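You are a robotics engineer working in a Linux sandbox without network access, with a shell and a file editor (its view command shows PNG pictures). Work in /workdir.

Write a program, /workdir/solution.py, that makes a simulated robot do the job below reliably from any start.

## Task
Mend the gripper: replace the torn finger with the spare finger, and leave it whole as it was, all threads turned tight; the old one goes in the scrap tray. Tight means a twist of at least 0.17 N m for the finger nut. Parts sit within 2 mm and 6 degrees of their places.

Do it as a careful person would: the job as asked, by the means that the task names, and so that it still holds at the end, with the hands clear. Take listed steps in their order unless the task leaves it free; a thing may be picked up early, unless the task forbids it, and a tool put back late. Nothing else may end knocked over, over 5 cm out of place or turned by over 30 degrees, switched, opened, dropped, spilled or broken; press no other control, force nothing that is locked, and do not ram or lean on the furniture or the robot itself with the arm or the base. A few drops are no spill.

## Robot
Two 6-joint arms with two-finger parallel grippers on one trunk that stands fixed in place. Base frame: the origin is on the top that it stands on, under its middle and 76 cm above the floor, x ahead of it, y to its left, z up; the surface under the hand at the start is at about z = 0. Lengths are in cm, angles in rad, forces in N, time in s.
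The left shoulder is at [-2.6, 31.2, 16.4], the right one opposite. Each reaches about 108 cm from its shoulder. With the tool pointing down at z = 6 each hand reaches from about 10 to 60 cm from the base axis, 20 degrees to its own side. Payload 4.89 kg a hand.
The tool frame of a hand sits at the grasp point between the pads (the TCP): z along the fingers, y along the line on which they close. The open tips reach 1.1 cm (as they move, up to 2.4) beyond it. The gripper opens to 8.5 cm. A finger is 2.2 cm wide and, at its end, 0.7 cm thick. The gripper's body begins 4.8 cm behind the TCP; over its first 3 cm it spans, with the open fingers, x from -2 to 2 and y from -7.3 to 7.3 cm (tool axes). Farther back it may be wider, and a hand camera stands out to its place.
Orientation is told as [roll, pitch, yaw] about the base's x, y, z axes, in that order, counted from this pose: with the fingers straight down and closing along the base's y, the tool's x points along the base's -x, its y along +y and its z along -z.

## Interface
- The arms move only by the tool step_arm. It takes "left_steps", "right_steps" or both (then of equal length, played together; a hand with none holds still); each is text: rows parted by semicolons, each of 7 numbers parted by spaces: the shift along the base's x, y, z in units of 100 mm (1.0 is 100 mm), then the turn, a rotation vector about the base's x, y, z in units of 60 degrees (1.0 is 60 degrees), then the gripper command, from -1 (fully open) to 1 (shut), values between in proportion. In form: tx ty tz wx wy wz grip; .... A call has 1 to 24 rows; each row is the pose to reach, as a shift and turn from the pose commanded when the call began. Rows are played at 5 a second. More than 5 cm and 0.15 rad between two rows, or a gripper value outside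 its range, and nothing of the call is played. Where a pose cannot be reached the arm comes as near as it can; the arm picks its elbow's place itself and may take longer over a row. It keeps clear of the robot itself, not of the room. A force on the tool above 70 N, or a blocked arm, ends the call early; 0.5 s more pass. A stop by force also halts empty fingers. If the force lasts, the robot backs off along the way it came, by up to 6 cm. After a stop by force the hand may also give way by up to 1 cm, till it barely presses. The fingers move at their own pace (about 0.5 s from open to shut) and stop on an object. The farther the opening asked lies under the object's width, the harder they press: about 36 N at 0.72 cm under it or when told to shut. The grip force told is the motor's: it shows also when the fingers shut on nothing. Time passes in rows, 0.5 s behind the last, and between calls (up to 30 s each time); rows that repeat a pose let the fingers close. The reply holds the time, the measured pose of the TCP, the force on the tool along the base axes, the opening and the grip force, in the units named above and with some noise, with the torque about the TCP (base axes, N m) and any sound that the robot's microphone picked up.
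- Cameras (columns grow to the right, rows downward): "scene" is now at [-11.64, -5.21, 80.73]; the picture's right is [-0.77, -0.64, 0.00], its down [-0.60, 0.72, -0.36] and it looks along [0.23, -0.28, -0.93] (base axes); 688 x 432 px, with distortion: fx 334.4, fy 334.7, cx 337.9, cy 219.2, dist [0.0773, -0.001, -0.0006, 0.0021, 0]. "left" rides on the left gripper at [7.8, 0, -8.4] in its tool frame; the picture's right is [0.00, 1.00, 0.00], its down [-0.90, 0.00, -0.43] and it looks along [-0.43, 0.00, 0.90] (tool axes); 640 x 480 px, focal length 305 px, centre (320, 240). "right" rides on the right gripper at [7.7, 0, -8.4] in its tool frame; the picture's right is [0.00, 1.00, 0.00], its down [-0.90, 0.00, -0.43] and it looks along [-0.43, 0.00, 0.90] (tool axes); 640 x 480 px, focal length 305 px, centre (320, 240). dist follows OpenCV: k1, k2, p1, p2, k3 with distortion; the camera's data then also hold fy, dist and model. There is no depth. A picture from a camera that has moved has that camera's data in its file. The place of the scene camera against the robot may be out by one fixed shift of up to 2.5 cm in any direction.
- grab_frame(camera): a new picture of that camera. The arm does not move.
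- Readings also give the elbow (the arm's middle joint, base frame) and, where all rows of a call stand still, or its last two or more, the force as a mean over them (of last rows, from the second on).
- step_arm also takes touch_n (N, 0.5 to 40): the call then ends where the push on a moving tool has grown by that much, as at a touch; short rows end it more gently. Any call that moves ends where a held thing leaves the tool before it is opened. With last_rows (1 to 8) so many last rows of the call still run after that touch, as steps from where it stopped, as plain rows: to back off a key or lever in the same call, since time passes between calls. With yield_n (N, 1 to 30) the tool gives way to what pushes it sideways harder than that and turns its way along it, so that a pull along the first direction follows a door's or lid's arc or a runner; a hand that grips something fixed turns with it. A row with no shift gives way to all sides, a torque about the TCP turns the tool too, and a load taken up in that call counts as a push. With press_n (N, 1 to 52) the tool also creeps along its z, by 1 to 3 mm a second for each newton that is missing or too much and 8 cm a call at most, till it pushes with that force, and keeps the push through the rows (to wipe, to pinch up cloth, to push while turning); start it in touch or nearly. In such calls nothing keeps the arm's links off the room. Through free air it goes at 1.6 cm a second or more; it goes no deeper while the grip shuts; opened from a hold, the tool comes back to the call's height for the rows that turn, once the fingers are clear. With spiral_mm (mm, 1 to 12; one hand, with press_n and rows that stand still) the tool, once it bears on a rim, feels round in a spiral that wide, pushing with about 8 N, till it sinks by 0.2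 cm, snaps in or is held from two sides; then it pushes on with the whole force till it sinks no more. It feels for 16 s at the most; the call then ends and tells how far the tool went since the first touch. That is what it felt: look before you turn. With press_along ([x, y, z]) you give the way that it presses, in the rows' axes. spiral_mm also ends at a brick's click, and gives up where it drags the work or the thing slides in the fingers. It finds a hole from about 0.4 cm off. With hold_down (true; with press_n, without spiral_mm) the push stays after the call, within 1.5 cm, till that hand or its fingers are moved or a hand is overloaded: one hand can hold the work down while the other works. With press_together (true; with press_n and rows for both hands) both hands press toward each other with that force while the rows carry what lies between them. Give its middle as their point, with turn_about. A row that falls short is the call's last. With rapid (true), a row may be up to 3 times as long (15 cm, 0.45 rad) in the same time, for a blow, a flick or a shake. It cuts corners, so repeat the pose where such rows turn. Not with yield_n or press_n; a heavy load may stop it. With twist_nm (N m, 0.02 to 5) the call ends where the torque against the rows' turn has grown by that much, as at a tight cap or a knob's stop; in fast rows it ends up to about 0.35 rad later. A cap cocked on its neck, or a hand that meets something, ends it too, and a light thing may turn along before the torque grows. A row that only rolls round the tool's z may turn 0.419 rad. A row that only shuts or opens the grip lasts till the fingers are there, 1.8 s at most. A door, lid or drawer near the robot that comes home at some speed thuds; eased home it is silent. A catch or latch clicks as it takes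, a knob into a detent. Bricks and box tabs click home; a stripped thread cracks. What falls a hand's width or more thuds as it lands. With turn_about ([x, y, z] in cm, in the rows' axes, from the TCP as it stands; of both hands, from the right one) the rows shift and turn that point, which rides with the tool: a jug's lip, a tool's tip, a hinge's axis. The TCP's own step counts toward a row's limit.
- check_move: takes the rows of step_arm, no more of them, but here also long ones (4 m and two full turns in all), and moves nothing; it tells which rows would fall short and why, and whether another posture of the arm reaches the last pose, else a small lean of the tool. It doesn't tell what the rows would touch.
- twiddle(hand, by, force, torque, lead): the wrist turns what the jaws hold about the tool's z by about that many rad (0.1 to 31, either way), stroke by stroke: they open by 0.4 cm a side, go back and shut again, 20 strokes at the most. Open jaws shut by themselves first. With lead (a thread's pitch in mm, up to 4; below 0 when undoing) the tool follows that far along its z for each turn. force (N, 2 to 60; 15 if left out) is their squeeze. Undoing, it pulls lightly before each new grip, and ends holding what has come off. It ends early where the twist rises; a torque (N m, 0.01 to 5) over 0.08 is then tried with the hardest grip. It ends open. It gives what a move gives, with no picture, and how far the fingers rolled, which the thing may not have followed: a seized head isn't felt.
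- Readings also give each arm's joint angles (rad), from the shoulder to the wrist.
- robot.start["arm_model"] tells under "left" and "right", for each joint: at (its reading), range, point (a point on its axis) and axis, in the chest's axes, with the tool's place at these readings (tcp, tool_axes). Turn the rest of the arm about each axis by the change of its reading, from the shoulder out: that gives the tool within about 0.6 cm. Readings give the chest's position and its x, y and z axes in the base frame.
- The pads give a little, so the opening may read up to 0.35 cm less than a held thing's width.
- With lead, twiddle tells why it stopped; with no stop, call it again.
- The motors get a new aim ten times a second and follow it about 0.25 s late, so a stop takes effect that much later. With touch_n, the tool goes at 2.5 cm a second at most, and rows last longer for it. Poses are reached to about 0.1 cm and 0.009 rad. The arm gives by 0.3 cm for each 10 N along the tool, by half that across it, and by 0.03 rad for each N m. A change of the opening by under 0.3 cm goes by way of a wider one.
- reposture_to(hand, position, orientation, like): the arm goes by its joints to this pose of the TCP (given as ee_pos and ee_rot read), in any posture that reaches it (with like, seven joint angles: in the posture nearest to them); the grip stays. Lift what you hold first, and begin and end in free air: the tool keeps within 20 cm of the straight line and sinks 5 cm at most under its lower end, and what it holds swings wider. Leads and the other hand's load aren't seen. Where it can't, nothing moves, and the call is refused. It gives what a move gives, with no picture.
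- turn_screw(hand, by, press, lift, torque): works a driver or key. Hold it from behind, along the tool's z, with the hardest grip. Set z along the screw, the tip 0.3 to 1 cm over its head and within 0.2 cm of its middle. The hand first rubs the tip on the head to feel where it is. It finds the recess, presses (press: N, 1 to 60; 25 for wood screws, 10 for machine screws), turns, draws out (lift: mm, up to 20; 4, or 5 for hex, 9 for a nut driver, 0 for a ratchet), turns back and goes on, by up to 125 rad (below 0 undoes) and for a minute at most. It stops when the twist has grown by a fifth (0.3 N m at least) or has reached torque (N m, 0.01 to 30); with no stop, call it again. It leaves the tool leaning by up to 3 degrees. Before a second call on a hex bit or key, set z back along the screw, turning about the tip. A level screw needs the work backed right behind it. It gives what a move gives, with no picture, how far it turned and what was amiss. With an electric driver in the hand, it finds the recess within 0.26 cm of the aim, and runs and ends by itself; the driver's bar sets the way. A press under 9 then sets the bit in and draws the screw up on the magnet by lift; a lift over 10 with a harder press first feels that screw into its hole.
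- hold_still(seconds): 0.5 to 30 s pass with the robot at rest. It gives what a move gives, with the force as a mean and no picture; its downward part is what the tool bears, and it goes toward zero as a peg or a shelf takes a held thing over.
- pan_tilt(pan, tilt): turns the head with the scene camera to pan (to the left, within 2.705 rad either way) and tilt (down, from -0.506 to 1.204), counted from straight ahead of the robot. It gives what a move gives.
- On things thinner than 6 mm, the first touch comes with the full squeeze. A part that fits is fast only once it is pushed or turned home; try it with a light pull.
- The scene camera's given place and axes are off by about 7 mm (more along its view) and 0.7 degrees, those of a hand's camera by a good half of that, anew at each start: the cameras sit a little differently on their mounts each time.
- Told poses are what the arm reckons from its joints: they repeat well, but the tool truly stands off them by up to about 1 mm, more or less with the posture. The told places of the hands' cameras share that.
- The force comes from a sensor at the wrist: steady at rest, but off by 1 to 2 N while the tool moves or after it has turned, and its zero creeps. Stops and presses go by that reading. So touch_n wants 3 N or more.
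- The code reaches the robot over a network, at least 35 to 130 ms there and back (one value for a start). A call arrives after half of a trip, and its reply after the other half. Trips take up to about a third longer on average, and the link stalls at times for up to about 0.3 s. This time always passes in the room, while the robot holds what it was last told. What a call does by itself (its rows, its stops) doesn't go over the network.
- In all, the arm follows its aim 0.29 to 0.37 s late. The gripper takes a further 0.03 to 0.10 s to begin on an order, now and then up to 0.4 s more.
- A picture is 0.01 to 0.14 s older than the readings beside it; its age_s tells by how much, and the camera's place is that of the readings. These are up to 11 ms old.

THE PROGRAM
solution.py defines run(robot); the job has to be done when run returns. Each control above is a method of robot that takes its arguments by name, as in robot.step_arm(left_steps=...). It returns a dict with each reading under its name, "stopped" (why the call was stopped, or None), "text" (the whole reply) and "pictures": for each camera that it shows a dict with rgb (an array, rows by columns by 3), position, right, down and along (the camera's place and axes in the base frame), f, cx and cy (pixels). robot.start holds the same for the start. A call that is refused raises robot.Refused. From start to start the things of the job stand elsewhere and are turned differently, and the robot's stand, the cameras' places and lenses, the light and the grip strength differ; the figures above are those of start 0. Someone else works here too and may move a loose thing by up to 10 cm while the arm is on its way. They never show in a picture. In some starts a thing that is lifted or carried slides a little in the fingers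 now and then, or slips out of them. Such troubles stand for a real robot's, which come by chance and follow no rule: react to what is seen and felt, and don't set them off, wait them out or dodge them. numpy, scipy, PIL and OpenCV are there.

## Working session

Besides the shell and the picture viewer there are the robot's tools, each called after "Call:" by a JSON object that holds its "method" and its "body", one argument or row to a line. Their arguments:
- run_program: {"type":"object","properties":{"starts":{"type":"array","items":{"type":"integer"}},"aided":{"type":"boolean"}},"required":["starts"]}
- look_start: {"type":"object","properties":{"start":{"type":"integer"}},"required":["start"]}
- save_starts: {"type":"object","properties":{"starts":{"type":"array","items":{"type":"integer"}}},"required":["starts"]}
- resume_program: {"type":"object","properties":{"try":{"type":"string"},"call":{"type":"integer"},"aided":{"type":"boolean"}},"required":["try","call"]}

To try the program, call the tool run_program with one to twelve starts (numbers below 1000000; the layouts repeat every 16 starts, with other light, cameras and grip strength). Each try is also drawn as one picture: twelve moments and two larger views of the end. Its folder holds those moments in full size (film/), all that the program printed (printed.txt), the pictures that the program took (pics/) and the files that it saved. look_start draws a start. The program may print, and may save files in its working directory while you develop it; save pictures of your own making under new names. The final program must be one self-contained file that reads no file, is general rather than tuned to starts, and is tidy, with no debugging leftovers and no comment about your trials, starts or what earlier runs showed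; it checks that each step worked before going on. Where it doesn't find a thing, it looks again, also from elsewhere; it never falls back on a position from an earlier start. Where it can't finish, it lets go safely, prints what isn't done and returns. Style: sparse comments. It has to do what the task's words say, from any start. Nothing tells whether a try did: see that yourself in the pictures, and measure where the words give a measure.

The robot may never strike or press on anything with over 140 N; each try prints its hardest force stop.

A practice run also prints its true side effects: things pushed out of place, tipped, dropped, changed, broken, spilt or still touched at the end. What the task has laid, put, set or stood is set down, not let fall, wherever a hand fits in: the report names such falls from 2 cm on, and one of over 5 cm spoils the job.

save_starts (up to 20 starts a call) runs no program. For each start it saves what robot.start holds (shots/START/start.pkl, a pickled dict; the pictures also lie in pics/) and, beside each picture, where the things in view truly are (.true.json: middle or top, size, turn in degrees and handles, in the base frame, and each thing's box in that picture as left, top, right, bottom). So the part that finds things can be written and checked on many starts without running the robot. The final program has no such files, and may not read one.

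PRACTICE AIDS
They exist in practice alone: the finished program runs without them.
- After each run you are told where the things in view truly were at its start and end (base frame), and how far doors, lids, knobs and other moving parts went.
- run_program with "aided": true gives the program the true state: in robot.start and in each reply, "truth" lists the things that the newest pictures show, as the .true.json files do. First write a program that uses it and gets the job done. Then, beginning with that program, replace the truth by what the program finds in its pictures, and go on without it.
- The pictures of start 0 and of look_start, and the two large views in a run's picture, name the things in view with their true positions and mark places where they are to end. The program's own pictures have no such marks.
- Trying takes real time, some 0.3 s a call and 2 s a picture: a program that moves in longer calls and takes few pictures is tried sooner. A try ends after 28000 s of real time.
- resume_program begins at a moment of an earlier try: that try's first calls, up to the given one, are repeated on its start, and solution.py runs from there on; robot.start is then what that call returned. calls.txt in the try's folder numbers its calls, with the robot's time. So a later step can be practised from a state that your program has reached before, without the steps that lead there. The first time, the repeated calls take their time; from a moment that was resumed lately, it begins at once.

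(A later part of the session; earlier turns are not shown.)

```bash
cd /workdir; cat dev/p2_arm.py; cat dev/tail.py
```

```text
# ---------------------------------------------------------------- arm

OPEN = 8.5


def wrap(angle):
    return (angle + np.pi) % (2 * np.pi) - np.pi


def heading(v):
    return np.arctan2(v[1], v[0])


def downward(yaw):
    return turn(yaw * EZ) @ TOOL_DOWN


def raised(T, z):
    return shifted(T, max(z - T[2, 3], 0) * EZ)


def apart(A, B):
    """Distance and angle between two poses."""
    return np.linalg.norm((A - B)[:3, 3]), np.linalg.norm(rotvec(A[:3, :3].T @ B[:3, :3]))


class Hand:
    """One arm. Rows count from the commanded pose, `aim`, which is tracked as a running mean of the readings."""

    def __init__(self, robot, side):
        self.robot, self.side = robot, side
        model = robot.start["arm_model"][side]
        self.base = np.array(model["point"][0]) * (1, 1, 0)
        self.sense = np.sign(model["axis"][0][2])
        self.opening, self.holding = OPEN, False
        self.note(robot.start)

    def note(self, reply, aim=None):
        side = self.side
        R = Rotation.from_euler("xyz", reply[f"{side}_ee_rot"]).as_matrix() @ TOOL_DOWN
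        self.tool = pose(reply[f"{side}_ee_pos"], R)
        self.gap, self.joints = reply[f"{side}_finger_gap"], reply[f"{side}_joint angles"]
        self.force = np.array(reply.get(f"{side}_mean force", reply[f"{side}_wrist_force"]))
        if aim is None or reply["stopped"] or apart(aim, self.tool)[0] > 0.5:
            self.aim, self.samples = self.tool, 1
        elif apart(aim, self.aim)[0] > 1.5:
            self.samples = min(self.samples + 1, 8)
            self.aim = pose(aim[:3, 3] + (self.tool - aim)[:3, 3] / self.samples,
                            turn(rotvec(R @ aim[:3, :3].T) / self.samples) @ aim[:3, :3])
        else:
            self.aim = aim
        if self.holding and self.gap < 0.5:
            self.holding = False
            raise Slipped("the part slipped out of the fingers")
        return reply["stopped"] or ""

    def easy_yaw(self, point):
        """The yaw at which the wrist is in the middle of its range with the tool at a point."""
        return self.sense * self.joints[0] + wrap(heading(point - self.base) - heading(self.tool[:3, 3] - self.base))

    def angles(self, T):
        """Tilt of the tool from straight down, and its yaw as the wrist has to wind to reach it."""
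        tilt, easy = swing(-EZ, T[:3, 2]), self.easy_yaw(T[:3, 3])
        return np.r_[rotvec(tilt)[:2], easy + wrap(heading(tilt.T @ -T[:3, 0]) - easy)]

    def winding(self, T):
        return abs(self.angles(T)[2] - self.easy_yaw(T[:3, 3]))

    def path(self, waypoints, step=3.0, start=None):
        poses, a = [], self.aim if start is None else start
        for b in waypoints:
            u, v, d = self.angles(a), self.angles(b), b[:3, 3] - a[:3, 3]
            count = int(max(np.linalg.norm(d) / step, np.linalg.norm(v - u) / 0.13)) + 1
            for s in np.arange(1, count + 1) / count:
                w = u + s * (v - u)
                poses.append(pose(a[:3, 3] + s * d, turn(w * (1, 1, 0)) @ downward(w[2])))
            a = b
        return poses

    def rows(self, poses):
        grip = np.clip(1 - 2 * self.opening / OPEN, -1, 1)
        rows = [np.r_[(T - self.aim)[:3, 3] / 10, rotvec(T[:3, :3] @ self.aim[:3, :3].T) / (np.pi / 3), grip] for T in poses]
        return {f"{self.side}_steps": "; ".join(" ".join(f"{x:.5f}" for x in row) for row in rows)}

    def check(self, waypoints):
        poses = self.path(waypoints)
        try:
            return self.robot.check_move(**self.rows(poses[::-max(3, len(poses) // 22 + 1)][::-1]))["text"]
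        except self.robot.Refused:
            return ""

    def can_follow(self, waypoints):
        return "every row is in reach" in self.check(waypoints)

    def can_be_at(self, T):
        return self.winding(T) < 3.1 and "no clear posture" not in self.check([T])

    def play(self, poses, **options):
        """Follow the poses. Returns whether a stop asked for in the options ended the move."""
        for i in range(0, len(poses), 22):
            part = poses[i:i + 22]
            stopped = self.note(self.robot.step_arm(**self.rows(part + part[-1:]), **options), part[-1])
            if stopped and options:
                return True
            distance, angle = apart(part[-1], self.tool)
            if stopped or distance > 1 or angle > 0.06:
                self.aim = self.tool
                raise Blocked(f"the {self.side} arm stopped short ({stopped or 'out of reach'})")
        return False

    def go(self, *waypoints, step=3.0, **options):
        return self.play(self.path(waypoints, step), **options)

    def lift(self, height, step=1.5):
        self.go(shifted(self.aim, height * EZ), step=step)

    def roll(self, angle, step, **options):
        angles = np.linspace(0, angle, int(abs(angle) / step) + 2)[1:]
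        return self.play([self.aim @ pose(R=turn(a * EZ)) for a in angles], **options)

    def rest(self):
        self.play([self.aim] * 4)

    def set_opening(self, opening):
        self.opening, self.holding = opening, False
        self.rest()

    def twiddle(self, **how):
        self.holding = False
        stopped = self.note(self.robot.twiddle(hand=self.side, **how))
        self.opening = self.gap
        return stopped

    def picture(self):
        return self.robot.grab_frame(camera=self.side)["pictures"][self.side]

    def park(self):
        """Fold the arm and swing it round to the back."""
        height, radius, wrist_offset, back = 50, 24, 13.3, 2.4
        self.go(raised(self.aim, height))
        out = (self.aim[:3, 3] - self.base) * (1, 1, 0)
        plane = heading(out) - np.arcsin(wrist_offset / np.linalg.norm(out))
        inward = turn(plane * EZ) @ (np.sqrt(radius ** 2 - wrist_offset ** 2), wrist_offset, self.aim[2, 3])
        folded = pose(self.base + inward, self.aim[:3, :3])
        self.go(folded, step=4.0)
        self.play([turned(folded, turn(a * EZ), self.base) for a in np.arange(0.13, back - self.joints[0], 0.13)])


# ================================================================ practice only
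import sys, time, pickle, traceback, base64
np.set_printoptions(precision=3, suppress=True, linewidth=200)
_N = [0]; _SEEN = set()
def _d(T): return f"{T[:3,3]} yaw {np.degrees(np.arctan2(T[1,0],T[0,0])):.1f} lean {np.degrees(lean(T)):.1f}"
def _h(H): return f"{H[:3,3]} pitch {np.degrees(np.arctan2(H[0,2],-H[2,2])):.1f}"
class _Robot:
    def __init__(s, r): s.r, s.start, s.Refused = r, r.start, r.Refused
    def __getattr__(s, name):
        def call(**k):
            r = getattr(s.r, name)(**k); _N[0] += 1
            if name == 'grab_frame':
                t = [t for t in r.get('truth', []) if t['name'] in ('finger nut', 'torn finger', 'spare finger', 'scrap tray')]
                t = [f"{x['name'].split()[x['name'][0]=='f']} {x['centre']} {x.get('yaw')} {x.get('tilt')}" for x in t]
                print(f"[{_N[0]}] pic", '; '.join(x for x in t if x not in _SEEN)); _SEEN.update(t)
            elif name == 'check_move':
                if 'every row' not in r['text']: print(f"[{_N[0]}] check:", r['text'][27:170].replace('\n', ' '))
            else:
                side = 'right' if 'right_steps' in k else 'left'
                extra = {a: b for a, b in k.items() if not a.endswith('steps')}
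                print(f"[{_N[0]}] {r['time']} {name[:4]} {side[0]} {r[side+'_ee_pos']} {r[side+'_ee_rot']} gap {r[side+'_finger_gap']} F {r.get(side+'_mean force', r[side+'_wrist_force'])} M {r[side+'_moment']}", *extra.values(), (r['stopped'] or '').replace('the force on the tool changed by as much as was asked', 'TOUCH').split(';')[0], r.get('sound', ''))
            return r
        return call
def _trace(owner, name, show=None):
    f = getattr(owner, name) if owner else globals()[name]
    def g(*a, **k):
        t = time.process_time()
        if show is None: print(f"== {name}", *[x.name for x in a if isinstance(x, Shape)])
        try: r = f(*a, **k)
        except Failure as e:
            print(f"!! {name}: {type(e).__name__} {e}"); raise
        if show: print(f"   {name} ({time.process_time()-t:.1f}s):", show(r, *a))
        return r
    setattr(owner, name, g) if owner else globals().__setitem__(name, g)
_STEPS = ('remove_nut', 'scrap_torn_finger', 'fit_spare', 'screw_nut_on')
def _state(job, again):
    names = {NUT: 'NUT', TRAY: 'TRAY', SPARE: 'SPARE', TORN: 'TORN', None: None}
    d = {k: v for k, v in vars(job).items() if k not in ('hand', 'other', 'body', 'bench', 'places', 'load')}
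    d.update(places={names[s]: T for s, T in job.places.items()}, load=names[job.load], bare=np.packbits(job.bench.bare), hand={k: getattr(job.hand, k) for k in ('opening', 'holding', 'aim', 'samples')}, n=_N[0], again=again)
    pickle.dump(d, open(f'state_{_N[0]}.pkl', 'wb')); print('   state', _N[0], 'again', again)
for _n in _STEPS:
    def _w(f):
        def g(job, again): _state(job, again); return f(job, again)
        return g
    setattr(Job, _n, _w(getattr(Job, _n)))
for _n in _STEPS + ('fetch', 'find', 'grip', 'set_down', 'travel', 'pick_up', 'hover', 'recover'):
    _trace(Job, _n, False if _n == 'travel' else None)
_trace(Job, 'survey', lambda r, j: f"seat {_d(j.seat)} offset {j.offset[:3,3]} {rotvec(j.offset[:3,:3])}")
_trace(Job, 'check_load', lambda r, j: f"{r} in hand {_h(j.in_hand)} -> {_d(j.hand.tool @ j.in_hand)}")
_trace(Job, 'line_up', lambda r, j, T: f"miss {(j.hand.tool @ j.in_hand - T)[:3,3]} aim {(j.hand.aim @ j.in_hand - T)[:3,3]}")
_trace(None, 'spot_in_hand', lambda r, v, s, g, e: f"{_h(r[0])} share {r[1]:.2f} guess {_h(g)}")
_list = lambda r, s: f"{s.name} " + ' | '.join(f"{q:.2f} {apply(T, s.middle)} {np.degrees(np.arctan2(T[1,0],T[0,0])):.0f} {np.degrees(lean(T)):.0f}" for q, T in r[:3])
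_trace(None, 'spot_part', lambda r, v, s, *a: _list(r, s))
_trace(None, 'spot_tray', lambda r, v: _list(r, TRAY))
_refit = refit
def refit(view, shape, *a):
    r = _refit(view, shape, *a)
    if sys._getframe(1).f_locals.get('self').__class__ is Job: print('   refit', _list([r], shape))
    return r
_fit = fit
def fit(views, things, *a, **k):
    r = _fit(views, things, *a, **k)
    if sys._getframe(1).f_locals.get('self').__class__ is Job: print('   fit', things[0][0].name, [_d(T) for T in r[0]], f"{r[1]:.2f}")
    return r
RESUME = None
#RESUME_HERE
if RESUME:
    def _survey(job):
        d = pickle.loads(base64.b64decode(RESUME)); G = globals()
        _N[0] = d.pop('n'); vars(job.hand).update(d.pop('hand')); bare = d.pop('bare'); again = d.pop('again'); done = 4 - len(d.pop('todo'))
        d['places'] = {G[k]: T for k, T in d['places'].items()}; d['load'] = G.get(d['load'])
        vars(job).update(d); sound = job.sound
        job.body = [(gripper_body(np.linalg.norm(sound[:2, 3] - job.centre[:2])), pose(job.centre, sound[:3, :3])), (SPARE.solid, sound), (NUT.solid, shifted(sound, Finger.FOOT * EZ))]
        job.bench = Bench(job.centre); job.bench.bare = np.unpackbits(bare)[:len(job.bench.bare)].astype(bool)
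    Job.survey = _survey
    _d0 = pickle.loads(base64.b64decode(RESUME)); _done = 4 - len(_d0['todo'])
    for _n in _STEPS[:_done]: setattr(Job, _n, lambda job, again: None)
    setattr(Job, _STEPS[_done], (lambda f: lambda job, again: f(job, again + _d0['again']))(getattr(Job, _STEPS[_done])))
_run = run
def run(robot):
    out, sys.stdout = sys.stdout, open('log.txt', 'w', buffering=1)
    try: _run(_Robot(robot))
    except Exception: traceback.print_exc(file=sys.stdout)
    finally: sys.stdout.close(); sys.stdout = out
    lines = open('log.txt').read().splitlines(); last = None
    for l in lines:
        if l.startswith('!!') and not l.startswith('!! travel') and l.split(': ', 1)[1] != last or l.startswith(('Stopped', 'Traceback')):
            print(l[:120]); last = l.split(': ', 1)[-1]
        elif l.startswith('[') and ' step ' in l: last = None
```

```bash
cd /workdir; cat dev/p3_job.py
```

```text
# ---------------------------------------------------------------- job

GRIP_DEPTH = 0.7    # how far beyond the TCP a part is best held
PLAY = 0.8          # room left on each side of a part when the jaws open
TIGHT = 0.26        # N m
HEAD_WIDTH, FINGER_WIDTH = 2 * Nut.HEAD, 2 * Finger.HALF


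def square_grip(shape, T):
    """Tool pose for the grip in which an upright part is fitted: from above, the camera over the part's +x."""
    return T @ pose(np.array(shape.grips[0][0]) + GRIP_DEPTH * EZ, np.diag([1.0, -1.0, -1.0]))


@lru_cache(None)
def regrasps(shape, way, next_way):
    """Grips, best first, in which a part lying one way up can be taken and left another way up.

    Each is the tool's pose in the part's frame, with the width held.
    """
    T, goal = (shape.resting(shape.up_ways[k], 0, np.zeros(2)) for k in (way, next_way))
    options = []
    for (point, axis, width), side in product(shape.grips, (1, -1)):
        y = side * T[:3, :3] @ axis
        if max(abs(y[2]), abs(goal[2, :3] @ axis)) > 0.15:
            continue
        shut = jaws(round(width, 1))
        for tilt, depth, aside in product(np.arange(-6, 7) * 0.16, (GRIP_DEPTH, 1.4, 2.0), (0, 0.6)):
            z = turn(tilt * y) @ unit(y * y[2] - EZ)
            x = np.cross(y, z)
            grip = inv(T) @ pose(apply(T, point) - depth * z + aside * np.sign(x[2]) * x, np.c_[x, y, z])
            next_tilt = np.pi - lean(goal @ grip)
            if (next_tilt < 1.0 and shut.distance(apply(inv(grip), shape.solid.skin)).min() > -0.1
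                    and min(apply(P @ grip, solid.skin)[:, 2].min() for P in (T, goal) for solid in (shut, WRIST)) > 0.2):
                cost = tilt ** 2 + next_tilt ** 2 + 0.2 * (depth + aside) + 0.3 * (point != shape.grips[0][0])
                options.append((cost, grip, width))
    return [option[1:] for option in sorted(options, key=lambda option: option[0])]


def way_up(shape, T):
    return int(np.argmax(np.array(shape.up_ways) @ T[2, :3]))


def viewpoint(point, yaw, height):
    """Tool pose at a height above a point from which the camera sees it in front of the jaws."""
    R = downward(yaw)
    return pose(point + height * EZ - (5.0 - 0.3 * max(height - 10, 0)) * R[:, 0], R)


def gap_between(a, A, b, B):
    if np.linalg.norm((A - B)[:2, 3]) > 35:
        return np.inf
    return min(b.distance(apply(inv(B) @ A, a.skin)).min(), a.distance(apply(inv(A) @ B, b.skin)).min())


class Job:
    def __init__(self, robot):
        self.hand, self.other = Hand(robot, "left"), Hand(robot, "right")
        self.mounts, self.offset = [], np.eye(4)
        self.bench, self.body, self.centre, self.seat, self.sound = None, [], None, None, None
        self.places = {}
        self.load, self.in_hand, self.bias, self.share = None, None, None, 0.0
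        self.todo = []

    # ------------------------------------------------------------ seeing

    def things(self, but=None):
        return self.body + [(shape.solid, T) for shape, T in self.places.items() if shape is not but]

    def look(self, at=None):
        """A picture, with the jaws and all that is on the gripper except `at` known to stand in the way."""
        view = View(self.hand.picture())
        if self.bench is None:
            self.mounts.append(inv(self.hand.tool) @ view.told)
        mounts = np.array(self.mounts)
        mount = pose(mounts[:, :3, 3].mean(0), Rotation.from_matrix(mounts[:, :3, :3]).mean().as_matrix())
        view.tool, view.offset = view.told @ inv(mount), self.offset
        screens = [(jaws(round(self.hand.gap, 1)), view.tool)] + self.body
        mounted = [(shape, T) for shape, T in self.places.items() if T[2, 3] > SEAT - 1]
        if self.bench:
            held = [(self.load, view.tool @ self.in_hand)] if self.load else []
            view.screens = screens + [(shape.solid, T) for shape, T in mounted + held]
            self.bench.note(view)
        view.screens = screens + [(shape.solid, T) for shape, T in mounted if shape is not at]
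        return view

    def views_from(self, poses, at=None):
        for T in poses:
            try:
                self.travel(T)
            except Blocked:
                continue
            yield self.look(at)

    def views_of(self, point, height, at=None, count=4):
        now = self.hand.angles(self.hand.aim)[2]
        yaws = sorted(self.hand.easy_yaw(point) + np.array([-2.3, -0.8, 0.8, 2.3]), key=lambda yaw: abs(yaw - now))
        return islice(self.views_from([viewpoint(point, yaw, height) for yaw in yaws], at), count)

    def spot(self, view, shape):
        """The best likeness of a loose thing in a view, and its pose."""
        for score, T in spot_tray(view) if shape is TRAY else spot_part(view, shape):
            rubber = rubber_left(view, T) if shape in (SPARE, TORN) else None
            if rubber is None or (rubber < 0.7) == shape.worn:
                return score, T
        return 0.0, None

    def find(self, shape):
        """Look for a loose thing where it last was, then all round, and confirm it from near."""
        last = self.places.pop(shape, None)
        spots = [(self.centre, 27, 4)] + [(self.centre + d, 22, 2) for d in (-13 * EY, 10 * EX, -8 * EX, 18 * EY)]
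        if last is not None:
            point = apply(last, shape.middle) * (1, 1, 0)
            spots = [(point, 15, 1), (point, 24, 3)] + spots
        tried = []
        for view in chain.from_iterable(self.views_of(point, height, shape, count) for point, height, count in spots):
            score, T = self.spot(view, shape)
            if score < HINT:
                continue
            point = apply(T, shape.middle) * (1, 1, 0)
            if score < SURE or np.linalg.norm(point - view.camera[:3, 3]) > 28:
                if any(np.linalg.norm(point - p) < 3 for p in tried):
                    continue
                tried.append(point)
                closer = (self.spot(v, shape) for v in self.views_of(point, 15, shape, 3 if score > SURE else 2))
                T = next((T for score, T in closer if score >= SURE), None)
            if T is not None:
                self.places[shape] = T
                return T
        raise Failure(f"the {shape.name} was not found")

    # ------------------------------------------------------------ moving

    def clearance(self, tool, gap, but=None):
        """Least distance from the hand to the known things, with a little credit at the bench."""
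        parts = (jaws(round(gap, 1)), WRIST)
        least = min(apply(tool, solid.skin)[:, 2].min() for solid in parts) + 0.3
        return min([least] + [gap_between(a, tool, b, B) for a in parts for b, B in self.things(but)])

    def clear(self, tool, margin):
        if self.load:
            T = tool @ self.in_hand
            if any(gap_between(self.load.solid, T, b, B) < 1.8 * margin for b, B in self.things() + [(MAST, np.eye(4))]):
                return False
        return all(self.clearance(tool, gap) > margin for gap in {round(self.hand.gap), round(max(self.hand.opening, self.hand.gap))})

    def route(self, target):
        """Waypoints to a pose: up, across at the lowest height that is clear, and down."""
        hand = self.hand
        hang = 2.5
        if self.load:
            hang = max(hang, *(-(apply(self.in_hand, self.load.solid.skin) @ T[2, :3]).min() for T in (hand.aim, target)))
        low = [0.5] if apart(target, hand.aim)[0] < 3 else []
        heights = sorted({max(hang + h, min(hand.aim[2, 3], target[2, 3])) for h in low + [4.5, 8.5, 14, 20]})
        for tries, (detour, height) in enumerate(product((0, 14), heights)):
            a, b = raised(hand.aim, height), raised(target, height)
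            poses = hand.path([b], start=a)
            middle = poses[len(poses) // 2]
            across = [shifted(middle, detour * unit(middle[:3, 3] * (1, 1, 0) + 8 * EX)), b] if detour else [b]
            down = [target] if b[2, 3] > target[2, 3] else []
            if all(self.clear(T, 1.0) for T in hand.path(across, 2.0, a)[::-2]):
                if not all(self.clear(T, 0.25) for T in hand.path(down, 2.0, b)):
                    break
                waypoints = ([a] if a[2, 3] > hand.aim[2, 3] else []) + across + down
                if hand.can_follow(waypoints):
                    return waypoints
                if not hand.can_be_at(target):
                    break
        raise Blocked("there is no clear way for the arm")

    def travel(self, target):
        self.hand.go(*self.route(target))

    # ------------------------------------------------------------ survey

    def survey(self):
        """Find the gripper, calibrate the hand's camera on its two nuts, and find the tray and the spare."""
        hand = self.hand
        self.other.park()
        stands = [pose((x, y, 30), downward(0)) for x, y in ((22, -12), (22, 10), (34, -12), (34, 10), (16, -22))]
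        first, nuts = next(((v, nuts) for v in self.views_from(stands) if (nuts := spot_nut_pair(v))), (None, None))
        if not nuts:
            raise Failure("the gripper to be mended was not found")
        top = SEAT + Finger.FOOT + NUT.TOP
        nuts = [pose(first.on_plane(first.project(apply(T, NUT.TOP * EZ)), top) - NUT.TOP * EZ) for T in nuts]
        middle = (nuts[0][:3, 3] + nuts[1][:3, 3]) / 2 + NUT.TOP * EZ
        easy, views, share = hand.easy_yaw(middle), [first], 0.0
        for view in self.views_from([viewpoint(middle, easy + yaw, height)
                                     for yaw, height in ((-0.6, 8), (-2.2, 14), (-1.0, 18), (1.4, 8))]):
            view.offset = first.offset
            views.append(view)
            nuts, share = fit(views, [(NUT, T, (1, 1, 0.01, 0.001, 0.001, 0.001)) for T in nuts], (14, 8, 4, 2, 1.5), True)
        if len(views) < 3 or share < 0.6:
            raise Failure("the gripper could not be measured")
        self.offset = first.offset
        a, b = (T[:3, 3] - Finger.FOOT * EZ for T in nuts)
        seats = [pose(p, turn(heading(p - q) * EZ)) for p, q in ((a, b), (b, a))]
        rubber = [np.median([r for v in views if (r := rubber_left(v, T)) is not None] or [1]) for T in seats]
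        if abs(rubber[0] - rubber[1]) < 0.2:
            raise Failure("neither finger looks torn")
        self.seat, self.sound = seats if rubber[0] < rubber[1] else seats[::-1]
        self.centre = (a + b) / 2 * (1, 1, 0)
        self.body = [(gripper_body(np.linalg.norm(a - b) / 2), pose(self.centre, self.sound[:3, :3])),
                     (SPARE.solid, self.sound), (NUT.solid, shifted(self.sound, Finger.FOOT * EZ))]
        self.places = {TORN: self.seat, NUT: shifted(self.seat, Finger.FOOT * EZ)}
        self.bench = Bench(self.centre)
        for view in views:
            view.screens += self.things()
            self.bench.note(view)
        for shape in (TRAY, SPARE):
            T = next((T for score, T in (self.spot(v, shape) for v in views) if score > SURE), None)
            self.places[shape] = self.find(shape) if T is None else T
        # The stud is measured by its nut from the very posture in which parts will be set on it.
        score, T = refit(self.look_at_stud(NUT), NUT, self.places[NUT], (0.3, 0.3, 0.001, 0.001, 0.001, 0.001))
        if score < SURE:
            raise Failure("the nut could not be measured")
        self.seat = shifted(self.seat, (T - self.places[NUT])[:3, 3])
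        self.places.update({TORN: self.seat, NUT: shifted(self.seat, Finger.FOOT * EZ)})

    def look_at_stud(self, at):
        self.travel(shifted(square_grip(SPARE, self.seat), 4.2 * EZ))
        return self.look(at)

    # ------------------------------------------------------------ picking

    def grip(self, shape, tool, width, recheck=True):
        """Lower the open jaws round a part and shut them; the part is then the load."""
        hand = self.hand
        hand.opening = width + 2 * PLAY
        self.travel(shifted(tool, 4.2 * EZ))
        if recheck:
            score, T = refit(self.look(shape), shape, self.places[shape])
            if score < HINT:
                raise Blocked(f"the {shape.name} is no longer in its place")
            tool, self.places[shape] = T @ inv(self.places[shape]) @ tool, T
        if hand.go(shifted(tool, 3.5 * EZ), tool, step=0.5, touch_n=5):
            raise Blocked(f"the jaws met something at the {shape.name}")
        hand.set_opening(0)
        if abs(hand.gap - width) > 0.25:
            hand.set_opening(max(hand.gap, width) + 2 * PLAY)
            raise Blocked(f"the jaws missed the {shape.name}")
        view = self.look(shape)
        self.load, self.in_hand, hand.holding = shape, inv(view.tool) @ self.places.pop(shape), True
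        if shape is not NUT:
            R = self.in_hand[:3, :3]
            axis = R[:, np.abs(R[1]).argmax()]
            self.in_hand = turned(self.in_hand, swing(axis, np.sign(axis[1]) * EY), np.zeros(3))
        point = min((apply(self.in_hand, p) for p, _, w in shape.grips if w == width), key=np.linalg.norm)
        self.in_hand = shifted(self.in_hand, -point[1] * EY)
        # The part has not left its known place yet, which tells how far this kind of fit is off.
        seen, self.share = spot_in_hand(view, shape, self.in_hand, 0.0)
        self.bias = inv(seen) @ self.in_hand

    def check_load(self):
        """See where the load is in the jaws. Returns whether it could be seen well."""
        view, expected = self.look(), self.in_hand @ inv(self.bias)
        seen, share = spot_in_hand(view, self.load, expected, 0.72 * self.share)
        if share < max(0.6 * self.share, 0.4):
            return False
        # Depth is seen poorly, so only a shift that shows in the picture counts as a slide.
        now, before = (view.project(apply(view.tool @ H, self.load.solid.skin)) for H in (seen, expected))
        if np.linalg.norm(now - before, axis=1).mean() > 0.9:
            self.in_hand = seen @ self.bias
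        return True

    def can_grip(self, shape, tool, width):
        ways = ((0, width), (0, width + 2 * PLAY), (2, width + 2 * PLAY), (5, width + 2 * PLAY))
        return (self.hand.winding(tool) < 3.0
                and all(self.clearance(shifted(tool, up * EZ), gap, shape) > 0.45 for up, gap in ways)
                and self.over_bare_bench(tool) and self.hand.can_be_at(tool))

    def over_bare_bench(self, tool):
        X = apply(tool, WRIST.skin)
        return self.bench.bare_under(X[X[:, 2] < 4]).all()

    def square_way(self, shape, T):
        """The pose of an upright part, a nut's turned as needed, at which the square grip is possible; else None."""
        turns = [pose(T[:3, 3], self.seat[:3, :3] @ turn(-a * EZ)) for a in np.arange(8) * np.pi / 4] if shape is NUT else [T]
        return next((T for T in turns if self.can_grip(shape, square_grip(shape, T), shape.grips[0][2])), None)

    def some_grip(self, shape, T, next_way):
        """A possible grip (tool pose, width) on a part at T from which it can be left a given way up; else None."""
        refused = []
        for grip, width in regrasps(shape, way_up(shape, T), next_way):
            if all(apart(grip, other)[1] > 0.1 for other in refused):
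                if self.can_grip(shape, T @ grip, width):
                    return T @ grip, width
                refused.append(grip)
        return None

    def pick_up(self, shape, next_ways):
        """Grip a part so that it can be left one of some ways up; returns that way."""
        for way in next_ways:
            if found := self.some_grip(shape, self.places[shape], way):
                self.grip(shape, *found)
                return way
        raise Failure(f"the {shape.name} lies where it cannot be gripped")

    def fetch(self, shape):
        """Take a loose part in the square grip, first moving it clear or standing it up where that is needed."""
        for _ in range(5):
            T = self.find(shape)
            if way_up(shape, T) == 0 and (T := self.square_way(shape, T)) is not None:
                self.places[shape] = T
                return self.grip(shape, square_grip(shape, T), shape.grips[0][2])
            way = self.pick_up(shape, [k for k in range(len(shape.up_ways)) if regrasps(shape, k, 0)])
            self.leave_at(self.free_spots(shape), way)
        raise Failure(f"the {shape.name} could not be stood up")

    # ------------------------------------------------------------ placing

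    def let_go(self):
        hand = self.hand
        self.places[self.load], self.load = hand.tool @ self.in_hand, None
        hand.set_opening(hand.gap + 2 * PLAY)

    def set_down(self, T):
        """Lower the load to the pose T until it touches, and leave it there."""
        hand = self.hand
        self.travel(shifted(T, 3 * EZ) @ inv(self.in_hand))
        if self.load is not TORN and self.check_load():
            self.travel(shifted(T, 2 * EZ) @ inv(self.in_hand))
        tool = T @ inv(self.in_hand)
        touched = hand.go(shifted(tool, 1.2 * EZ), step=0.4, touch_n=3) or hand.go(shifted(tool, -0.9 * EZ), step=0.14, touch_n=3)
        if not touched:
            raise Blocked(f"the {self.load.name} found no footing")
        self.let_go()
        hand.lift(4)

    def free_spots(self, shape, count=6):
        """Roomy spots on the bench, best first."""
        room, cells = self.bench.room(), self.bench.cells
        for solid, T in self.things() + [(MAST, np.eye(4))]:
            room = np.minimum(room, solid.distance(apply(inv(T), cells + 0.3 * EZ)))
        worth = np.minimum(room, 5.5) - 0.05 * np.linalg.norm(cells - self.seat[:3, 3] * (1, 1, 0), axis=1)
        worth[room < (2.5 if shape is NUT else 3.5)] = -np.inf
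        for _ in range(count):
            if worth.max() == -np.inf:
                return
            best = cells[worth.argmax()]
            worth[np.linalg.norm(cells - best, axis=1) < 4] = -np.inf
            yield best[:2]

    def leave_at(self, spots, way=0, floor=0.0):
        """Set the load down at the first of some spots that works, turned so that it can be taken again."""
        hand, shape = self.hand, self.load
        for xy in spots:
            options = []
            for yaw in np.arange(16) * np.pi / 8:
                T = shifted(shape.resting(shape.up_ways[way], yaw, xy), floor * EZ)
                tool = T @ inv(self.in_hand)
                under_arm = self.bench.bare_under(apply(tool, np.outer(np.arange(6, 36, 2), -EZ)))
                options.append((0.3 * abs(hand.angles(tool) - hand.angles(hand.aim))[2] - 2 * under_arm.mean(), T, tool))
            for _, T, tool in sorted(options, key=lambda option: option[0]):
                if hand.winding(tool) > 2.85 or not self.can_grip(shape, shifted(tool, 0.6 * EZ), hand.gap):
                    continue
                if shape is TORN or (self.some_grip(shape, T, 0) if way else self.square_way(shape, T)) is not None:
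                    try:
                        return self.set_down(T)
                    except Blocked:
                        hand.lift(3)
                        break
        raise Failure(f"there is no place to leave the {shape.name}")

    def line_up(self, T):
        """Hold the load at T. The joints move in small steps, so try slight leans until one lands it well."""
        hand = self.hand
        across = np.cross(unit((T[:3, 3] - hand.base) * (1, 1, 0)), EZ)
        for tilt in (0, 0.002, -0.002, 0.001, -0.001, 0.003, -0.003, 0):
            tool = turned(T, turn(tilt * np.cross(across, EZ)), T[:3, 3]) @ inv(self.in_hand)
            hand.go(shifted(tool, 0.6 * EZ), tool)
            if abs((hand.tool @ self.in_hand - T)[:3, 3] @ across) < 0.025:
                break

    def hover(self, T):
        """Bring the load in the square grip over T and see that it still sits well in the jaws."""
        shape = self.load
        self.travel(shifted(T, 1.0 * EZ) @ inv(self.in_hand))
        seen = self.check_load()
        distance, angle = apart(inv(self.in_hand), square_grip(shape, np.eye(4)))
        if not seen or distance > 1.2 or angle > 0.2:
            self.leave_at(self.free_spots(shape))
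            raise Blocked(f"the {shape.name} keeps sliding in the jaws")
        self.line_up(T)

    # ------------------------------------------------------------ steps

    def nut_on_stud(self):
        guess = shifted(self.seat, (Finger.FOOT + ENGAGE / 2) * EZ)
        self.places.pop(NUT, None)
        score, T = refit(self.look_at_stud(NUT), NUT, guess, (0.05, 0.05, 0.5, 0.001, 0.001, 0.001))
        if score > SURE:
            self.places[NUT] = pose(np.r_[self.seat[:2, 3], np.clip(T[2, 3], guess[2, 3] - ENGAGE / 2, guess[2, 3] + ENGAGE / 2)], self.seat[:3, :3])
        return score > SURE

    def remove_nut(self, again):
        hand = self.hand
        if not self.load:
            hint = self.places[NUT]
            if again and not self.nut_on_stud():
                self.places[NUT] = hint
                return self.find(NUT)
            self.grip(NUT, square_grip(NUT, self.places[NUT]), HEAD_WIDTH, recheck=False)
            self.places[NUT], self.load = hand.tool @ self.in_hand, None
            if not any("come off" in hand.twiddle(by=-31, force=20, torque=0.5, lead=-1.0) for _ in range(5)):
                raise Blocked("the nut does not come off")
            self.load, hand.opening, hand.holding = NUT, 0, True
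            del self.places[NUT]
            hand.lift(3, step=0.7)
        self.check_load()
        self.leave_at(self.free_spots(NUT))

    def scrap_torn_finger(self, again):
        hand, way = self.hand, 0
        if not self.load:
            self.find(TRAY)
            hint = self.places.get(TORN)
            if hint is not None and np.linalg.norm((hint - self.seat)[:2, 3]) < 3:
                self.places[TORN] = self.seat
                try:
                    self.grip(TORN, square_grip(TORN, self.seat), FINGER_WIDTH, recheck=False)
                except Blocked:
                    del self.places[TORN]
                    raise
                hand.lift(3, step=0.5)
            else:
                way = self.pick_up(TORN, [way_up(TORN, self.find(TORN))])
        self.leave_at([self.places[TRAY][:2, 3]], way, TRAY.FLOOR)

    def fit_spare(self, again):
        hand = self.hand
        if not self.load:
            self.fetch(SPARE)
        stud_top = Finger.FOOT + STUD
        dx, dy = ((-0.02, 0), (-0.08, 0), (0.04, 0), (-0.03, 0.06), (-0.03, -0.06))[again % 5]
        goal = self.seat @ pose((dx, dy, 0))
        self.hover(shifted(goal, (stud_top + 0.4) * EZ))
        before, height = self.in_hand, lambda: (hand.tool @ self.in_hand - self.seat)[2, 3]
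        touched = hand.go(shifted(hand.aim, -0.9 * EZ), step=0.11, touch_n=3)
        self.check_load()
        if touched or apart(before, self.in_hand)[1] > 0.045:
            raise Blocked("the spare finger does not go onto the stud")
        for _ in range(4):
            if not hand.go(shifted(hand.aim, -(height() + 0.15) * EZ), step=0.11, touch_n=3) or height() < 0.1:
                break
            hand.rest()
            hand.go(shifted(hand.aim, np.clip(0.02 * hand.force * (1, 1, 0), -0.08, 0.08) + 0.15 * EZ))
        self.check_load()
        if height() > 0.4:
            raise Blocked("the spare finger does not go down on its seat")
        self.let_go()
        self.places[SPARE] = self.seat
        view = self.look_at_stud(SPARE)
        print("seated", refit(view, SPARE, self.seat, FREE))

    def screw_nut_on(self, again):
        hand = self.hand
        if not self.load:
            self.fetch(NUT)
        entry = shifted(self.seat, (Finger.FOOT + ENGAGE) * EZ)
        self.hover(shifted(entry, 0.6 * EZ))
        hand.go(shifted(hand.aim, -1.1 * EZ), step=0.11, touch_n=3)
        print("nut at", (hand.tool @ self.in_hand)[:3, 3])
        hand.roll(5.0, 0.28, press_n=3)
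        print("nut at", (hand.tool @ self.in_hand)[:3, 3])
        if not hand.go(shifted(hand.aim, 0.6 * EZ), step=0.11, touch_n=5):
            raise Blocked("the nut does not take the thread")
        self.places[NUT], self.load = entry, None
        for _ in range(5):
            if "rose" in hand.twiddle(by=31, force=15, torque=TIGHT, lead=1.0):
                break
        hand.set_opening(0)
        print("twist", hand.roll(0.3, 0.013, twist_nm=0.22))
        hand.set_opening(HEAD_WIDTH + 2 * PLAY)
        hand.lift(4)
        print("on stud", self.nut_on_stud(), self.places.get(NUT))

    def recover(self):
        """After a mishap, note what was lost and lift the hand clear."""
        hand = self.hand
        if self.load and not hand.holding:
            T = hand.tool @ self.in_hand
            self.places[self.load] = self.load.resting(EZ, heading(T[:3, 0]), apply(T, self.load.middle)[:2])
            hand.opening, self.load = 3.5, None
        hand.lift(2.5 if self.load else 4.2)

    def work(self):
        steps = {"take the nut off": self.remove_nut, "put the torn finger in the scrap tray": self.scrap_torn_finger,
                 "fit the spare finger": self.fit_spare, "screw the nut on tight": self.screw_nut_on}
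        self.todo = list(steps)
        self.survey()
        for step in steps.values():
            for again in range(10):
                try:
                    if again:
                        self.recover()
                    step(again)
                    break
                except (Blocked, Slipped) as error:
                    trouble = error
            else:
                raise trouble
            self.todo.pop(0)
        self.hand.lift(8)

    def give_up(self):
        """Set down whatever is held and lift the hand clear."""
        hand = self.hand
        with suppress(Failure):
            self.recover()
            if self.load:
                self.leave_at(self.free_spots(self.load), way_up(self.load, hand.tool @ self.in_hand))
        with suppress(Failure):
            if self.load and hand.holding:
                hand.go(shifted(hand.aim, -hand.aim[2, 3] * EZ), step=0.4, touch_n=4)
                self.let_go()
        with suppress(Failure):
            hand.go(raised(hand.aim, 20))


def run(robot):
    job = Job(robot)
    try:
        job.work()
    except Failure as failure:
        job.give_up()
        print(f"Stopped: {failure}. Not done: {', '.join(job.todo)}.")
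```

```bash
cd /workdir; grep -n -B12 -m1 'no clear way' runs/015_start7/log.txt | cut -c1-260; echo ......; grep -n -A14 -m1 '== hover' runs/015_start7/log.txt | cut -c1-260; echo; echo 12-----; grep -n -B22 -m1 '!! grip' runs/015_start12/log.txt | cut -c1-260
```

```text
110-[93] check:  row 10, 11, 12, 13 (row 10: joint 6 at its end (1 is at the shoulder); short by 0.4 cm and 1.553 rad; another posture of the arm reaches the l
111-[94] check:  row 9, 10, 11, 12 (row 9: joint 6 at its end (1 is at the shoulder); short by 0.5 cm and 1.553 rad; another posture of the arm reaches the las
112-[95] check:  row 11, 12, 13, 14 (row 11: joint 6 at its end (1 is at the shoulder); short by 0.4 cm and 1.309 rad; another posture of the arm reaches the l
113-[96] check:  row 9, 10, 11, 12 (row 9: joint 6 at its end (1 is at the shoulder); short by 0.5 cm and 1.553 rad; another posture of the arm reaches the las
114-[97] check:  row 11, 12, 13, 14, 15 (row 11: joint 6 at its end (1 is at the shoulder); short by 0.4 cm and 1.431 rad; another posture of the arm reaches t
115-[98] check:  row 9, 10, 11, 12 (row 9: joint 6 at its end (1 is at the shoulder); short by 0.5 cm and 1.553 rad; another posture of the arm reaches the las
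116-[99] check:  row 10, 11, 12, 13 (row 10: joint 6 at its end (1 is at the shoulder); short by 0.7 cm and 1.623 rad; another posture of the arm reaches the l
117-[100] check:  row 9, 10, 11, 12 (row 9: joint 6 at its end (1 is at the shoulder); short by 0.5 cm and 1.553 rad; another posture of the arm reaches the las
118-[101] check:  row 11, 12, 13, 14 (row 11: joint 6 at its end (1 is at the shoulder); short by 0.6 cm and 1.361 rad; another posture of the arm reaches the l
119-[102] check:  row 9, 10, 11, 12 (row 9: joint 6 at its end (1 is at the shoulder); short by 0.5 cm and 1.553 rad; another posture of the arm reaches the las
120-[103] check:  row 11, 12, 13, 14, 15 (row 11: joint 6 at its end (1 is at the shoulder); short by 0.6 cm and 1.484 rad; another posture of the arm reaches t
121-[104] check:  row 9, 10, 11, 12 (row 9: joint 6 at its end (1 is at the shoulder); short by 0.5 cm and 1.553 rad; another posture of the arm reaches the las
122:!! travel: Blocked there is no clear way for the arm
......
107:== hover
108-[91] check:  row 9, 10, 11, 12 (row 9: joint 6 at its end (1 is at the shoulder); short by 0.4 cm and 1.553 rad; another posture of the arm reaches the las
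109-[92] check:  row 9, 10, 11, 12 (row 9: joint 6 at its end (1 is at the shoulder); short by 0.5 cm and 1.553 rad; another posture of the arm reaches the las
110-[93] check:  row 10, 11, 12, 13 (row 10: joint 6 at its end (1 is at the shoulder); short by 0.4 cm and 1.553 rad; another posture of the arm reaches the l
111-[94] check:  row 9, 10, 11, 12 (row 9: joint 6 at its end (1 is at the shoulder); short by 0.5 cm and 1.553 rad; another posture of the arm reaches the las
112-[95] check:  row 11, 12, 13, 14 (row 11: joint 6 at its end (1 is at the shoulder); short by 0.4 cm and 1.309 rad; another posture of the arm reaches the l
113-[96] check:  row 9, 10, 11, 12 (row 9: joint 6 at its end (1 is at the shoulder); short by 0.5 cm and 1.553 rad; another posture of the arm reaches the las
114-[97] check:  row 11, 12, 13, 14, 15 (row 11: joint 6 at its end (1 is at the shoulder); short by 0.4 cm and 1.431 rad; another posture of the arm reaches t
115-[98] check:  row 9, 10, 11, 12 (row 9: joint 6 at its end (1 is at the shoulder); short by 0.5 cm and 1.553 rad; another posture of the arm reaches the las
116-[99] check:  row 10, 11, 12, 13 (row 10: joint 6 at its end (1 is at the shoulder); short by 0.7 cm and 1.623 rad; another posture of the arm reaches the l
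117-[100] check:  row 9, 10, 11, 12 (row 9: joint 6 at its end (1 is at the shoulder); short by 0.5 cm and 1.553 rad; another posture of the arm reaches the las
118-[101] check:  row 11, 12, 13, 14 (row 11: joint 6 at its end (1 is at the shoulder); short by 0.6 cm and 1.361 rad; another posture of the arm reaches the l
119-[102] check:  row 9, 10, 11, 12 (row 9: joint 6 at its end (1 is at the shoulder); short by 0.5 cm and 1.553 rad; another posture of the arm reaches the las
120-[103] check:  row 11, 12, 13, 14, 15 (row 11: joint 6 at its end (1 is at the shoulder); short by 0.6 cm and 1.484 rad; another posture of the arm reaches t
121-[104] check:  row 9, 10, 11, 12 (row 9: joint 6 at its end (1 is at the shoulder); short by 0.5 cm and 1.553 rad; another posture of the arm reaches the las

12-----
104-[87] 311.9 step l [1.91, -19.47, 14.99] [-0.004, 0.005, 2.686] gap 3.4 F [0.6, -0.2, -0.6] M [0.03, 0.08, -0.01]  
105-[88] pic spare [4.9, -21.0, 2.4] -180.0 0
106-   spot_part (2.8s): spare finger 0.87 [  5.005 -20.991   2.444] -180 0 | 0.87 [  5.005 -20.991   2.444] -180 0 | 0.36 [  9.638 -21.74    0.889] 7 90
107-[89] check:  row 9, 10 (row 9: joint 6 at its end (1 is at the shoulder); short by 0.6 cm and 2.251 rad; another posture of the arm reaches the last pose)
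108-== grip spare finger
109-[90] check:  row 9, 10 (row 9: joint 6 at its end (1 is at the shoulder); short by 0.5 cm and 2.251 rad; another posture of the arm reaches the last pose)
110-[91] check:  row 9, 10 (row 9: joint 6 at its end (1 is at the shoulder); short by 0.5 cm and 2.251 rad; another posture of the arm reaches the last pose)
111-[92] check:  row 9, 10 (row 9: joint 6 at its end (1 is at the shoulder); short by 0.4 cm and 2.129 rad; another posture of the arm reaches the last pose)
112-[93] check:  row 9, 10 (row 9: joint 6 at its end (1 is at the shoulder); short by 0.5 cm and 2.251 rad; another posture of the arm reaches the last pose)
113-[94] check:  row 9, 10, 11 (row 9: joint 6 at its end (1 is at the shoulder); short by 0.4 cm and 2.251 rad; another posture of the arm reaches the last po
114-[95] check:  row 9, 10 (row 9: joint 6 at its end (1 is at the shoulder); short by 0.5 cm and 2.251 rad; another posture of the arm reaches the last pose)
115-[96] check:  row 10, 11, 12 (row 10: joint 6 at its end (1 is at the shoulder); short by 0.3 cm and 2.007 rad; another posture of the arm reaches the last 
116-[97] check:  row 9, 10 (row 9: joint 6 at its end (1 is at the shoulder); short by 0.5 cm and 2.251 rad; another posture of the arm reaches the last pose)
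117-[98] check:  row 9, 10 (row 9: joint 6 at its end (1 is at the shoulder); short by 1.1 cm and 2.286 rad; another posture of the arm reaches the last pose)
118-[99] check:  row 9, 10 (row 9: joint 6 at its end (1 is at the shoulder); short by 0.5 cm and 2.251 rad; another posture of the arm reaches the last pose)
119-[100] check:  row 9, 10 (row 9: joint 6 at its end (1 is at the shoulder); short by 1.0 cm and 2.147 rad; another posture of the arm reaches the last pose)
120-[101] check:  row 9, 10 (row 9: joint 6 at its end (1 is at the shoulder); short by 0.5 cm and 2.251 rad; another posture of the arm reaches the last pose)
121-[102] check:  row 9, 10, 11 (row 9: joint 6 at its end (1 is at the shoulder); short by 1.1 cm and 2.286 rad; another posture of the arm reaches the last po
122-[103] check:  row 9, 10 (row 9: joint 6 at its end (1 is at the shoulder); short by 0.5 cm and 2.251 rad; another posture of the arm reaches the last pose)
123-[104] check:  row 10, 11, 12 (row 10: joint 6 at its end (1 is at the shoulder); short by 0.9 cm and 2.025 rad; another posture of the arm reaches the last 
124-[105] check:  row 9, 10 (row 9: joint 6 at its end (1 is at the shoulder); short by 0.5 cm and 2.251 rad; another posture of the arm reaches the last pose)
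125-!! travel: Blocked there is no clear way for the arm
126:!! grip: Blocked there is no clear way for the arm
```

```bash
cd /workdir; grep -h 'check:' runs/015_start*/log.txt | sed 's/^\[[0-9]*\] //' | sed 's/[0-9.]\+/N/g' | sort | uniq -c | sort -rn | head -20
```

```text
    131 check:  row N, N (row N: joint N at its end (N is at the shoulder); short by N cm and N rad; another posture of the arm reaches the last pose)
    101 check:  row N, N, N, N (row N: joint N at its end (N is at the shoulder); short by N cm and N rad; another posture of the arm reaches the las
     40 check:  row N, N, N, N (row N: joint N at its end (N is at the shoulder); short by N cm and N rad; another posture of the arm reaches the l
     30 check:  row N, N, N (row N: joint N at its end (N is at the shoulder); short by N cm and N rad; another posture of the arm reaches the last po
     21 check:  row N (row N: the arm would meet the robot's body; short by N cm and N rad; no clear posture reaches the last pose from here; it does wi
     16 check:  row N (row N: the arm would meet the other arm; short by N cm and N rad; no clear posture reaches the last pose from here; it does with 
     14 check:  row N, N, N, N, N (row N: joint N at its end (N is at the shoulder); short by N cm and N rad; another posture of the arm reaches t
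     11 check:  row N, N (row N: the arm would meet the robot's body; short by N cm and N rad; another posture of the arm reaches the last pose)
      8 check:  row N (row N: the arm would meet the robot's body; short by N cm and N rad; another posture of the arm reaches the last pose)
      6 check:  row N, N, N, N, N (row N: joint N at its end (N is at the shoulder); short by N cm and N rad; another posture of the arm reaches the
      6 check:  row N (row N: the arm would meet the other arm; short by N cm and N rad; no clear posture reaches the last pose from here)
      5 check:  row N, N, N (row N: the arm would meet the robot's body; short by N cm and N rad; another posture of the arm reaches the last pose)
      5 check:  row N, N, N (row N: the arm would meet the other arm; short by N cm and N rad; another posture of the arm reaches the last pose)
      5 check:  row N (row N: the arm would meet the other arm; short by N cm and N rad; another posture of the arm reaches the last pose)
      4 check:  row N, N, N (row N: the arm would meet the other arm; short by N cm and N rad; no clear posture reaches the last pose from here; it do
      4 check:  row N, N, N (row N: the arm would meet the other arm; short by N cm and N rad; no clear posture reaches the last pose from here)
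      3 check:  row N, N, N, N, N (row N: the arm would meet the robot's body; short by N cm and N rad; no clear posture reaches the last pose from here
      3 check:  row N, N, N, N (row N: the arm would meet the other arm; short by N cm and N rad; another posture of the arm reaches the last pose)
      3 check:  row N, N (row N: the arm would meet the other arm; short by N cm and N rad; no clear posture reaches the last pose from here; it does wi
      3 check:  row N, N (row N: the arm would meet the other arm; short by N cm and N rad; another posture of the arm reaches the last pose)
```

```bash
cd /workdir; sed -n 88,108p runs/015_start7/log.txt | cut -c1-220; echo; sed -n 92,108p runs/015_start12/log.txt | cut -c1-220; grep -n 'joint' runs/015_start12/calls.txt | head -3; ls runs/015_start12
```

```text
   spot_in_hand (0.1s): [0.074 4.325 4.799] pitch 1.2 share 0.82 guess [0.056 4.342 4.315] pitch 1.3
   check_load (0.2s): True in hand [0.069 4.343 4.907] pitch -0.5 -> [  5.873 -16.105   2.54 ] yaw 22.3 lean 0.3
[76] 307.2 step l [1.85, -17.92, 6.93] [0.002, -0.009, -1.181] gap 1.27 F [0.1, -0.1, -0.9] M [0.01, 0.03, 0.01]  
[77] 308.6 step l [1.85, -17.88, 6.1] [0.002, -0.009, -1.181] gap 1.27 F [-0.5, -0.2, -0.9] M [0.03, -0.08, 0.01] 3  
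[78] 311.5 step l [1.85, -17.86, 4.91] [0.002, -0.009, -1.181] gap 1.27 F [-0.3, 0.0, 0.5] M [-0.01, -0.05, -0.01] 3 stopped in row 12 (left hand): TOUCH 
[79] 313.5 step l [1.85, -17.86, 4.9] [0.002, -0.009, -1.181] gap 2.88 F [-0.2, 0.1, 0.38] M [-0.02, -0.02, 0.0]  
[80] 315.0 step l [1.85, -17.84, 8.93] [0.002, -0.01, -1.181] gap 2.88 F [0.1, 0.0, -0.1] M [0.0, 0.03, -0.03]  
== find spare finger
[82] 317.2 step l [6.91, -18.93, 14.98] [-0.005, -0.005, -0.583] gap 2.88 F [-1.4, -1.5, -1.7] M [0.22, -0.2, -0.03]  
[83] pic spare [4.0, -17.0, 2.4] 22.0 0
   spot_part (2.6s): spare finger 0.92 [  3.949 -16.983   2.409] 22 0 | 0.92 [  3.949 -16.983   2.409] 22 0 | 0.52 [20.723 -0.051  0.746] 156 139
== grip spare finger
[86] 324.7 step l [1.9, -17.85, 8.6] [-0.005, -0.002, -2.749] gap 3.41 F [2.4, 1.7, 3.2] M [-0.26, 0.38, -0.01]  
[87] pic 
   refit spare finger 0.95 [  3.943 -16.964   2.413] 22 0
[88] 327.8 step l [1.93, -17.8, 4.44] [-0.005, -0.002, -2.758] gap 3.41 F [-0.6, -0.3, -0.5] M [0.05, -0.08, 0.03] 5  
[89] 329.8 step l [1.92, -17.8, 4.45] [-0.005, -0.002, -2.758] gap 1.8 F [-0.8, -0.24, -0.02] M [0.06, -0.12, 0.02]  
[90] pic spare [4.0, -17.0, 2.4] 22.0 1
   spot_in_hand (0.0s): [ 4.281 -0.021  4.435] pitch 1.3 share 0.80 guess [4.276 0.    4.448] pitch -0.0
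== hover
[91] check:  row 9, 10, 11, 12 (row 9: joint 6 at its end (1 is at the shoulder); short by 0.4 cm and 1.553 rad; another posture of the arm reaches the las

[76] check:  row 9, 10 (row 9: joint 6 at its end (1 is at the shoulder); short by 0.5 cm and 2.286 rad; another posture of the arm reaches the last pose)
== set_down
[78] 301.7 step l [7.4, -21.0, 7.4] [0.002, -0.16, 3.138] gap 1.81 F [-0.3, -0.4, -0.5] M [0.04, -0.04, -0.02]  
[79] pic spare [5.0, -21.0, 5.1] 180.0 4
   spot_in_hand (0.0s): [-3.415 -0.033  5.412] pitch -12.9 share 0.82 guess [-3.615 -0.026  5.159] pitch -10.3
   check_load (0.1s): True in hand [-3.451 -0.008  5.341] pitch -11.8 -> [  3.142 -20.988   2.677] yaw 179.8 lean 2.7
[81] 302.9 step l [7.43, -21.01, 6.55] [0.0, -0.208, -3.136] gap 1.81 F [-0.6, -0.2, -0.3] M [0.02, -0.09, -0.02]  
[82] 304.2 step l [7.42, -20.98, 5.72] [0.0, -0.208, -3.136] gap 1.81 F [0.0, 0.1, 0.0] M [-0.01, -0.03, 0.02] 3  
[83] 306.9 step l [7.45, -20.99, 4.71] [0.0, -0.208, -3.136] gap 1.81 F [0.4, -0.2, 0.4] M [0.01, 0.05, -0.01] 3 stopped in row 11 (left hand): TOUCH 
[84] 308.8 step l [7.45, -20.99, 4.71] [0.0, -0.208, -3.136] gap 3.4 F [0.11, -0.07, -0.22] M [0.02, 0.04, -0.01]  
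[85] 310.2 step l [7.44, -21.02, 8.68] [0.0, -0.208, -3.136] gap 3.4 F [0.0, -0.3, -0.9] M [0.06, 0.03, -0.04]  
== find spare finger
[87] 311.9 step l [1.91, -19.47, 14.99] [-0.004, 0.005, 2.686] gap 3.4 F [0.6, -0.2, -0.6] M [0.03, 0.08, -0.01]  
[88] pic spare [4.9, -21.0, 2.4] -180.0 0
   spot_part (2.8s): spare finger 0.87 [  5.005 -20.991   2.444] -180 0 | 0.87 [  5.005 -20.991   2.444] -180 0 | 0.36 [  9.638 -21.74    0.889] 7 90
[89] check:  row 9, 10 (row 9: joint 6 at its end (1 is at the shoulder); short by 0.6 cm and 2.251 rad; another posture of the arm reaches the last pose)
== grip spare finger
calls.txt
film
film.png
log.txt
pics
printed.txt
solution.py
state_106.pkl
state_127.pkl
state_148.pkl
state_169.pkl
state_190.pkl
state_21.pkl
state_211.pkl
state_232.pkl
state_253.pkl
state_274.pkl
state_42.pkl
state_58.pkl
```

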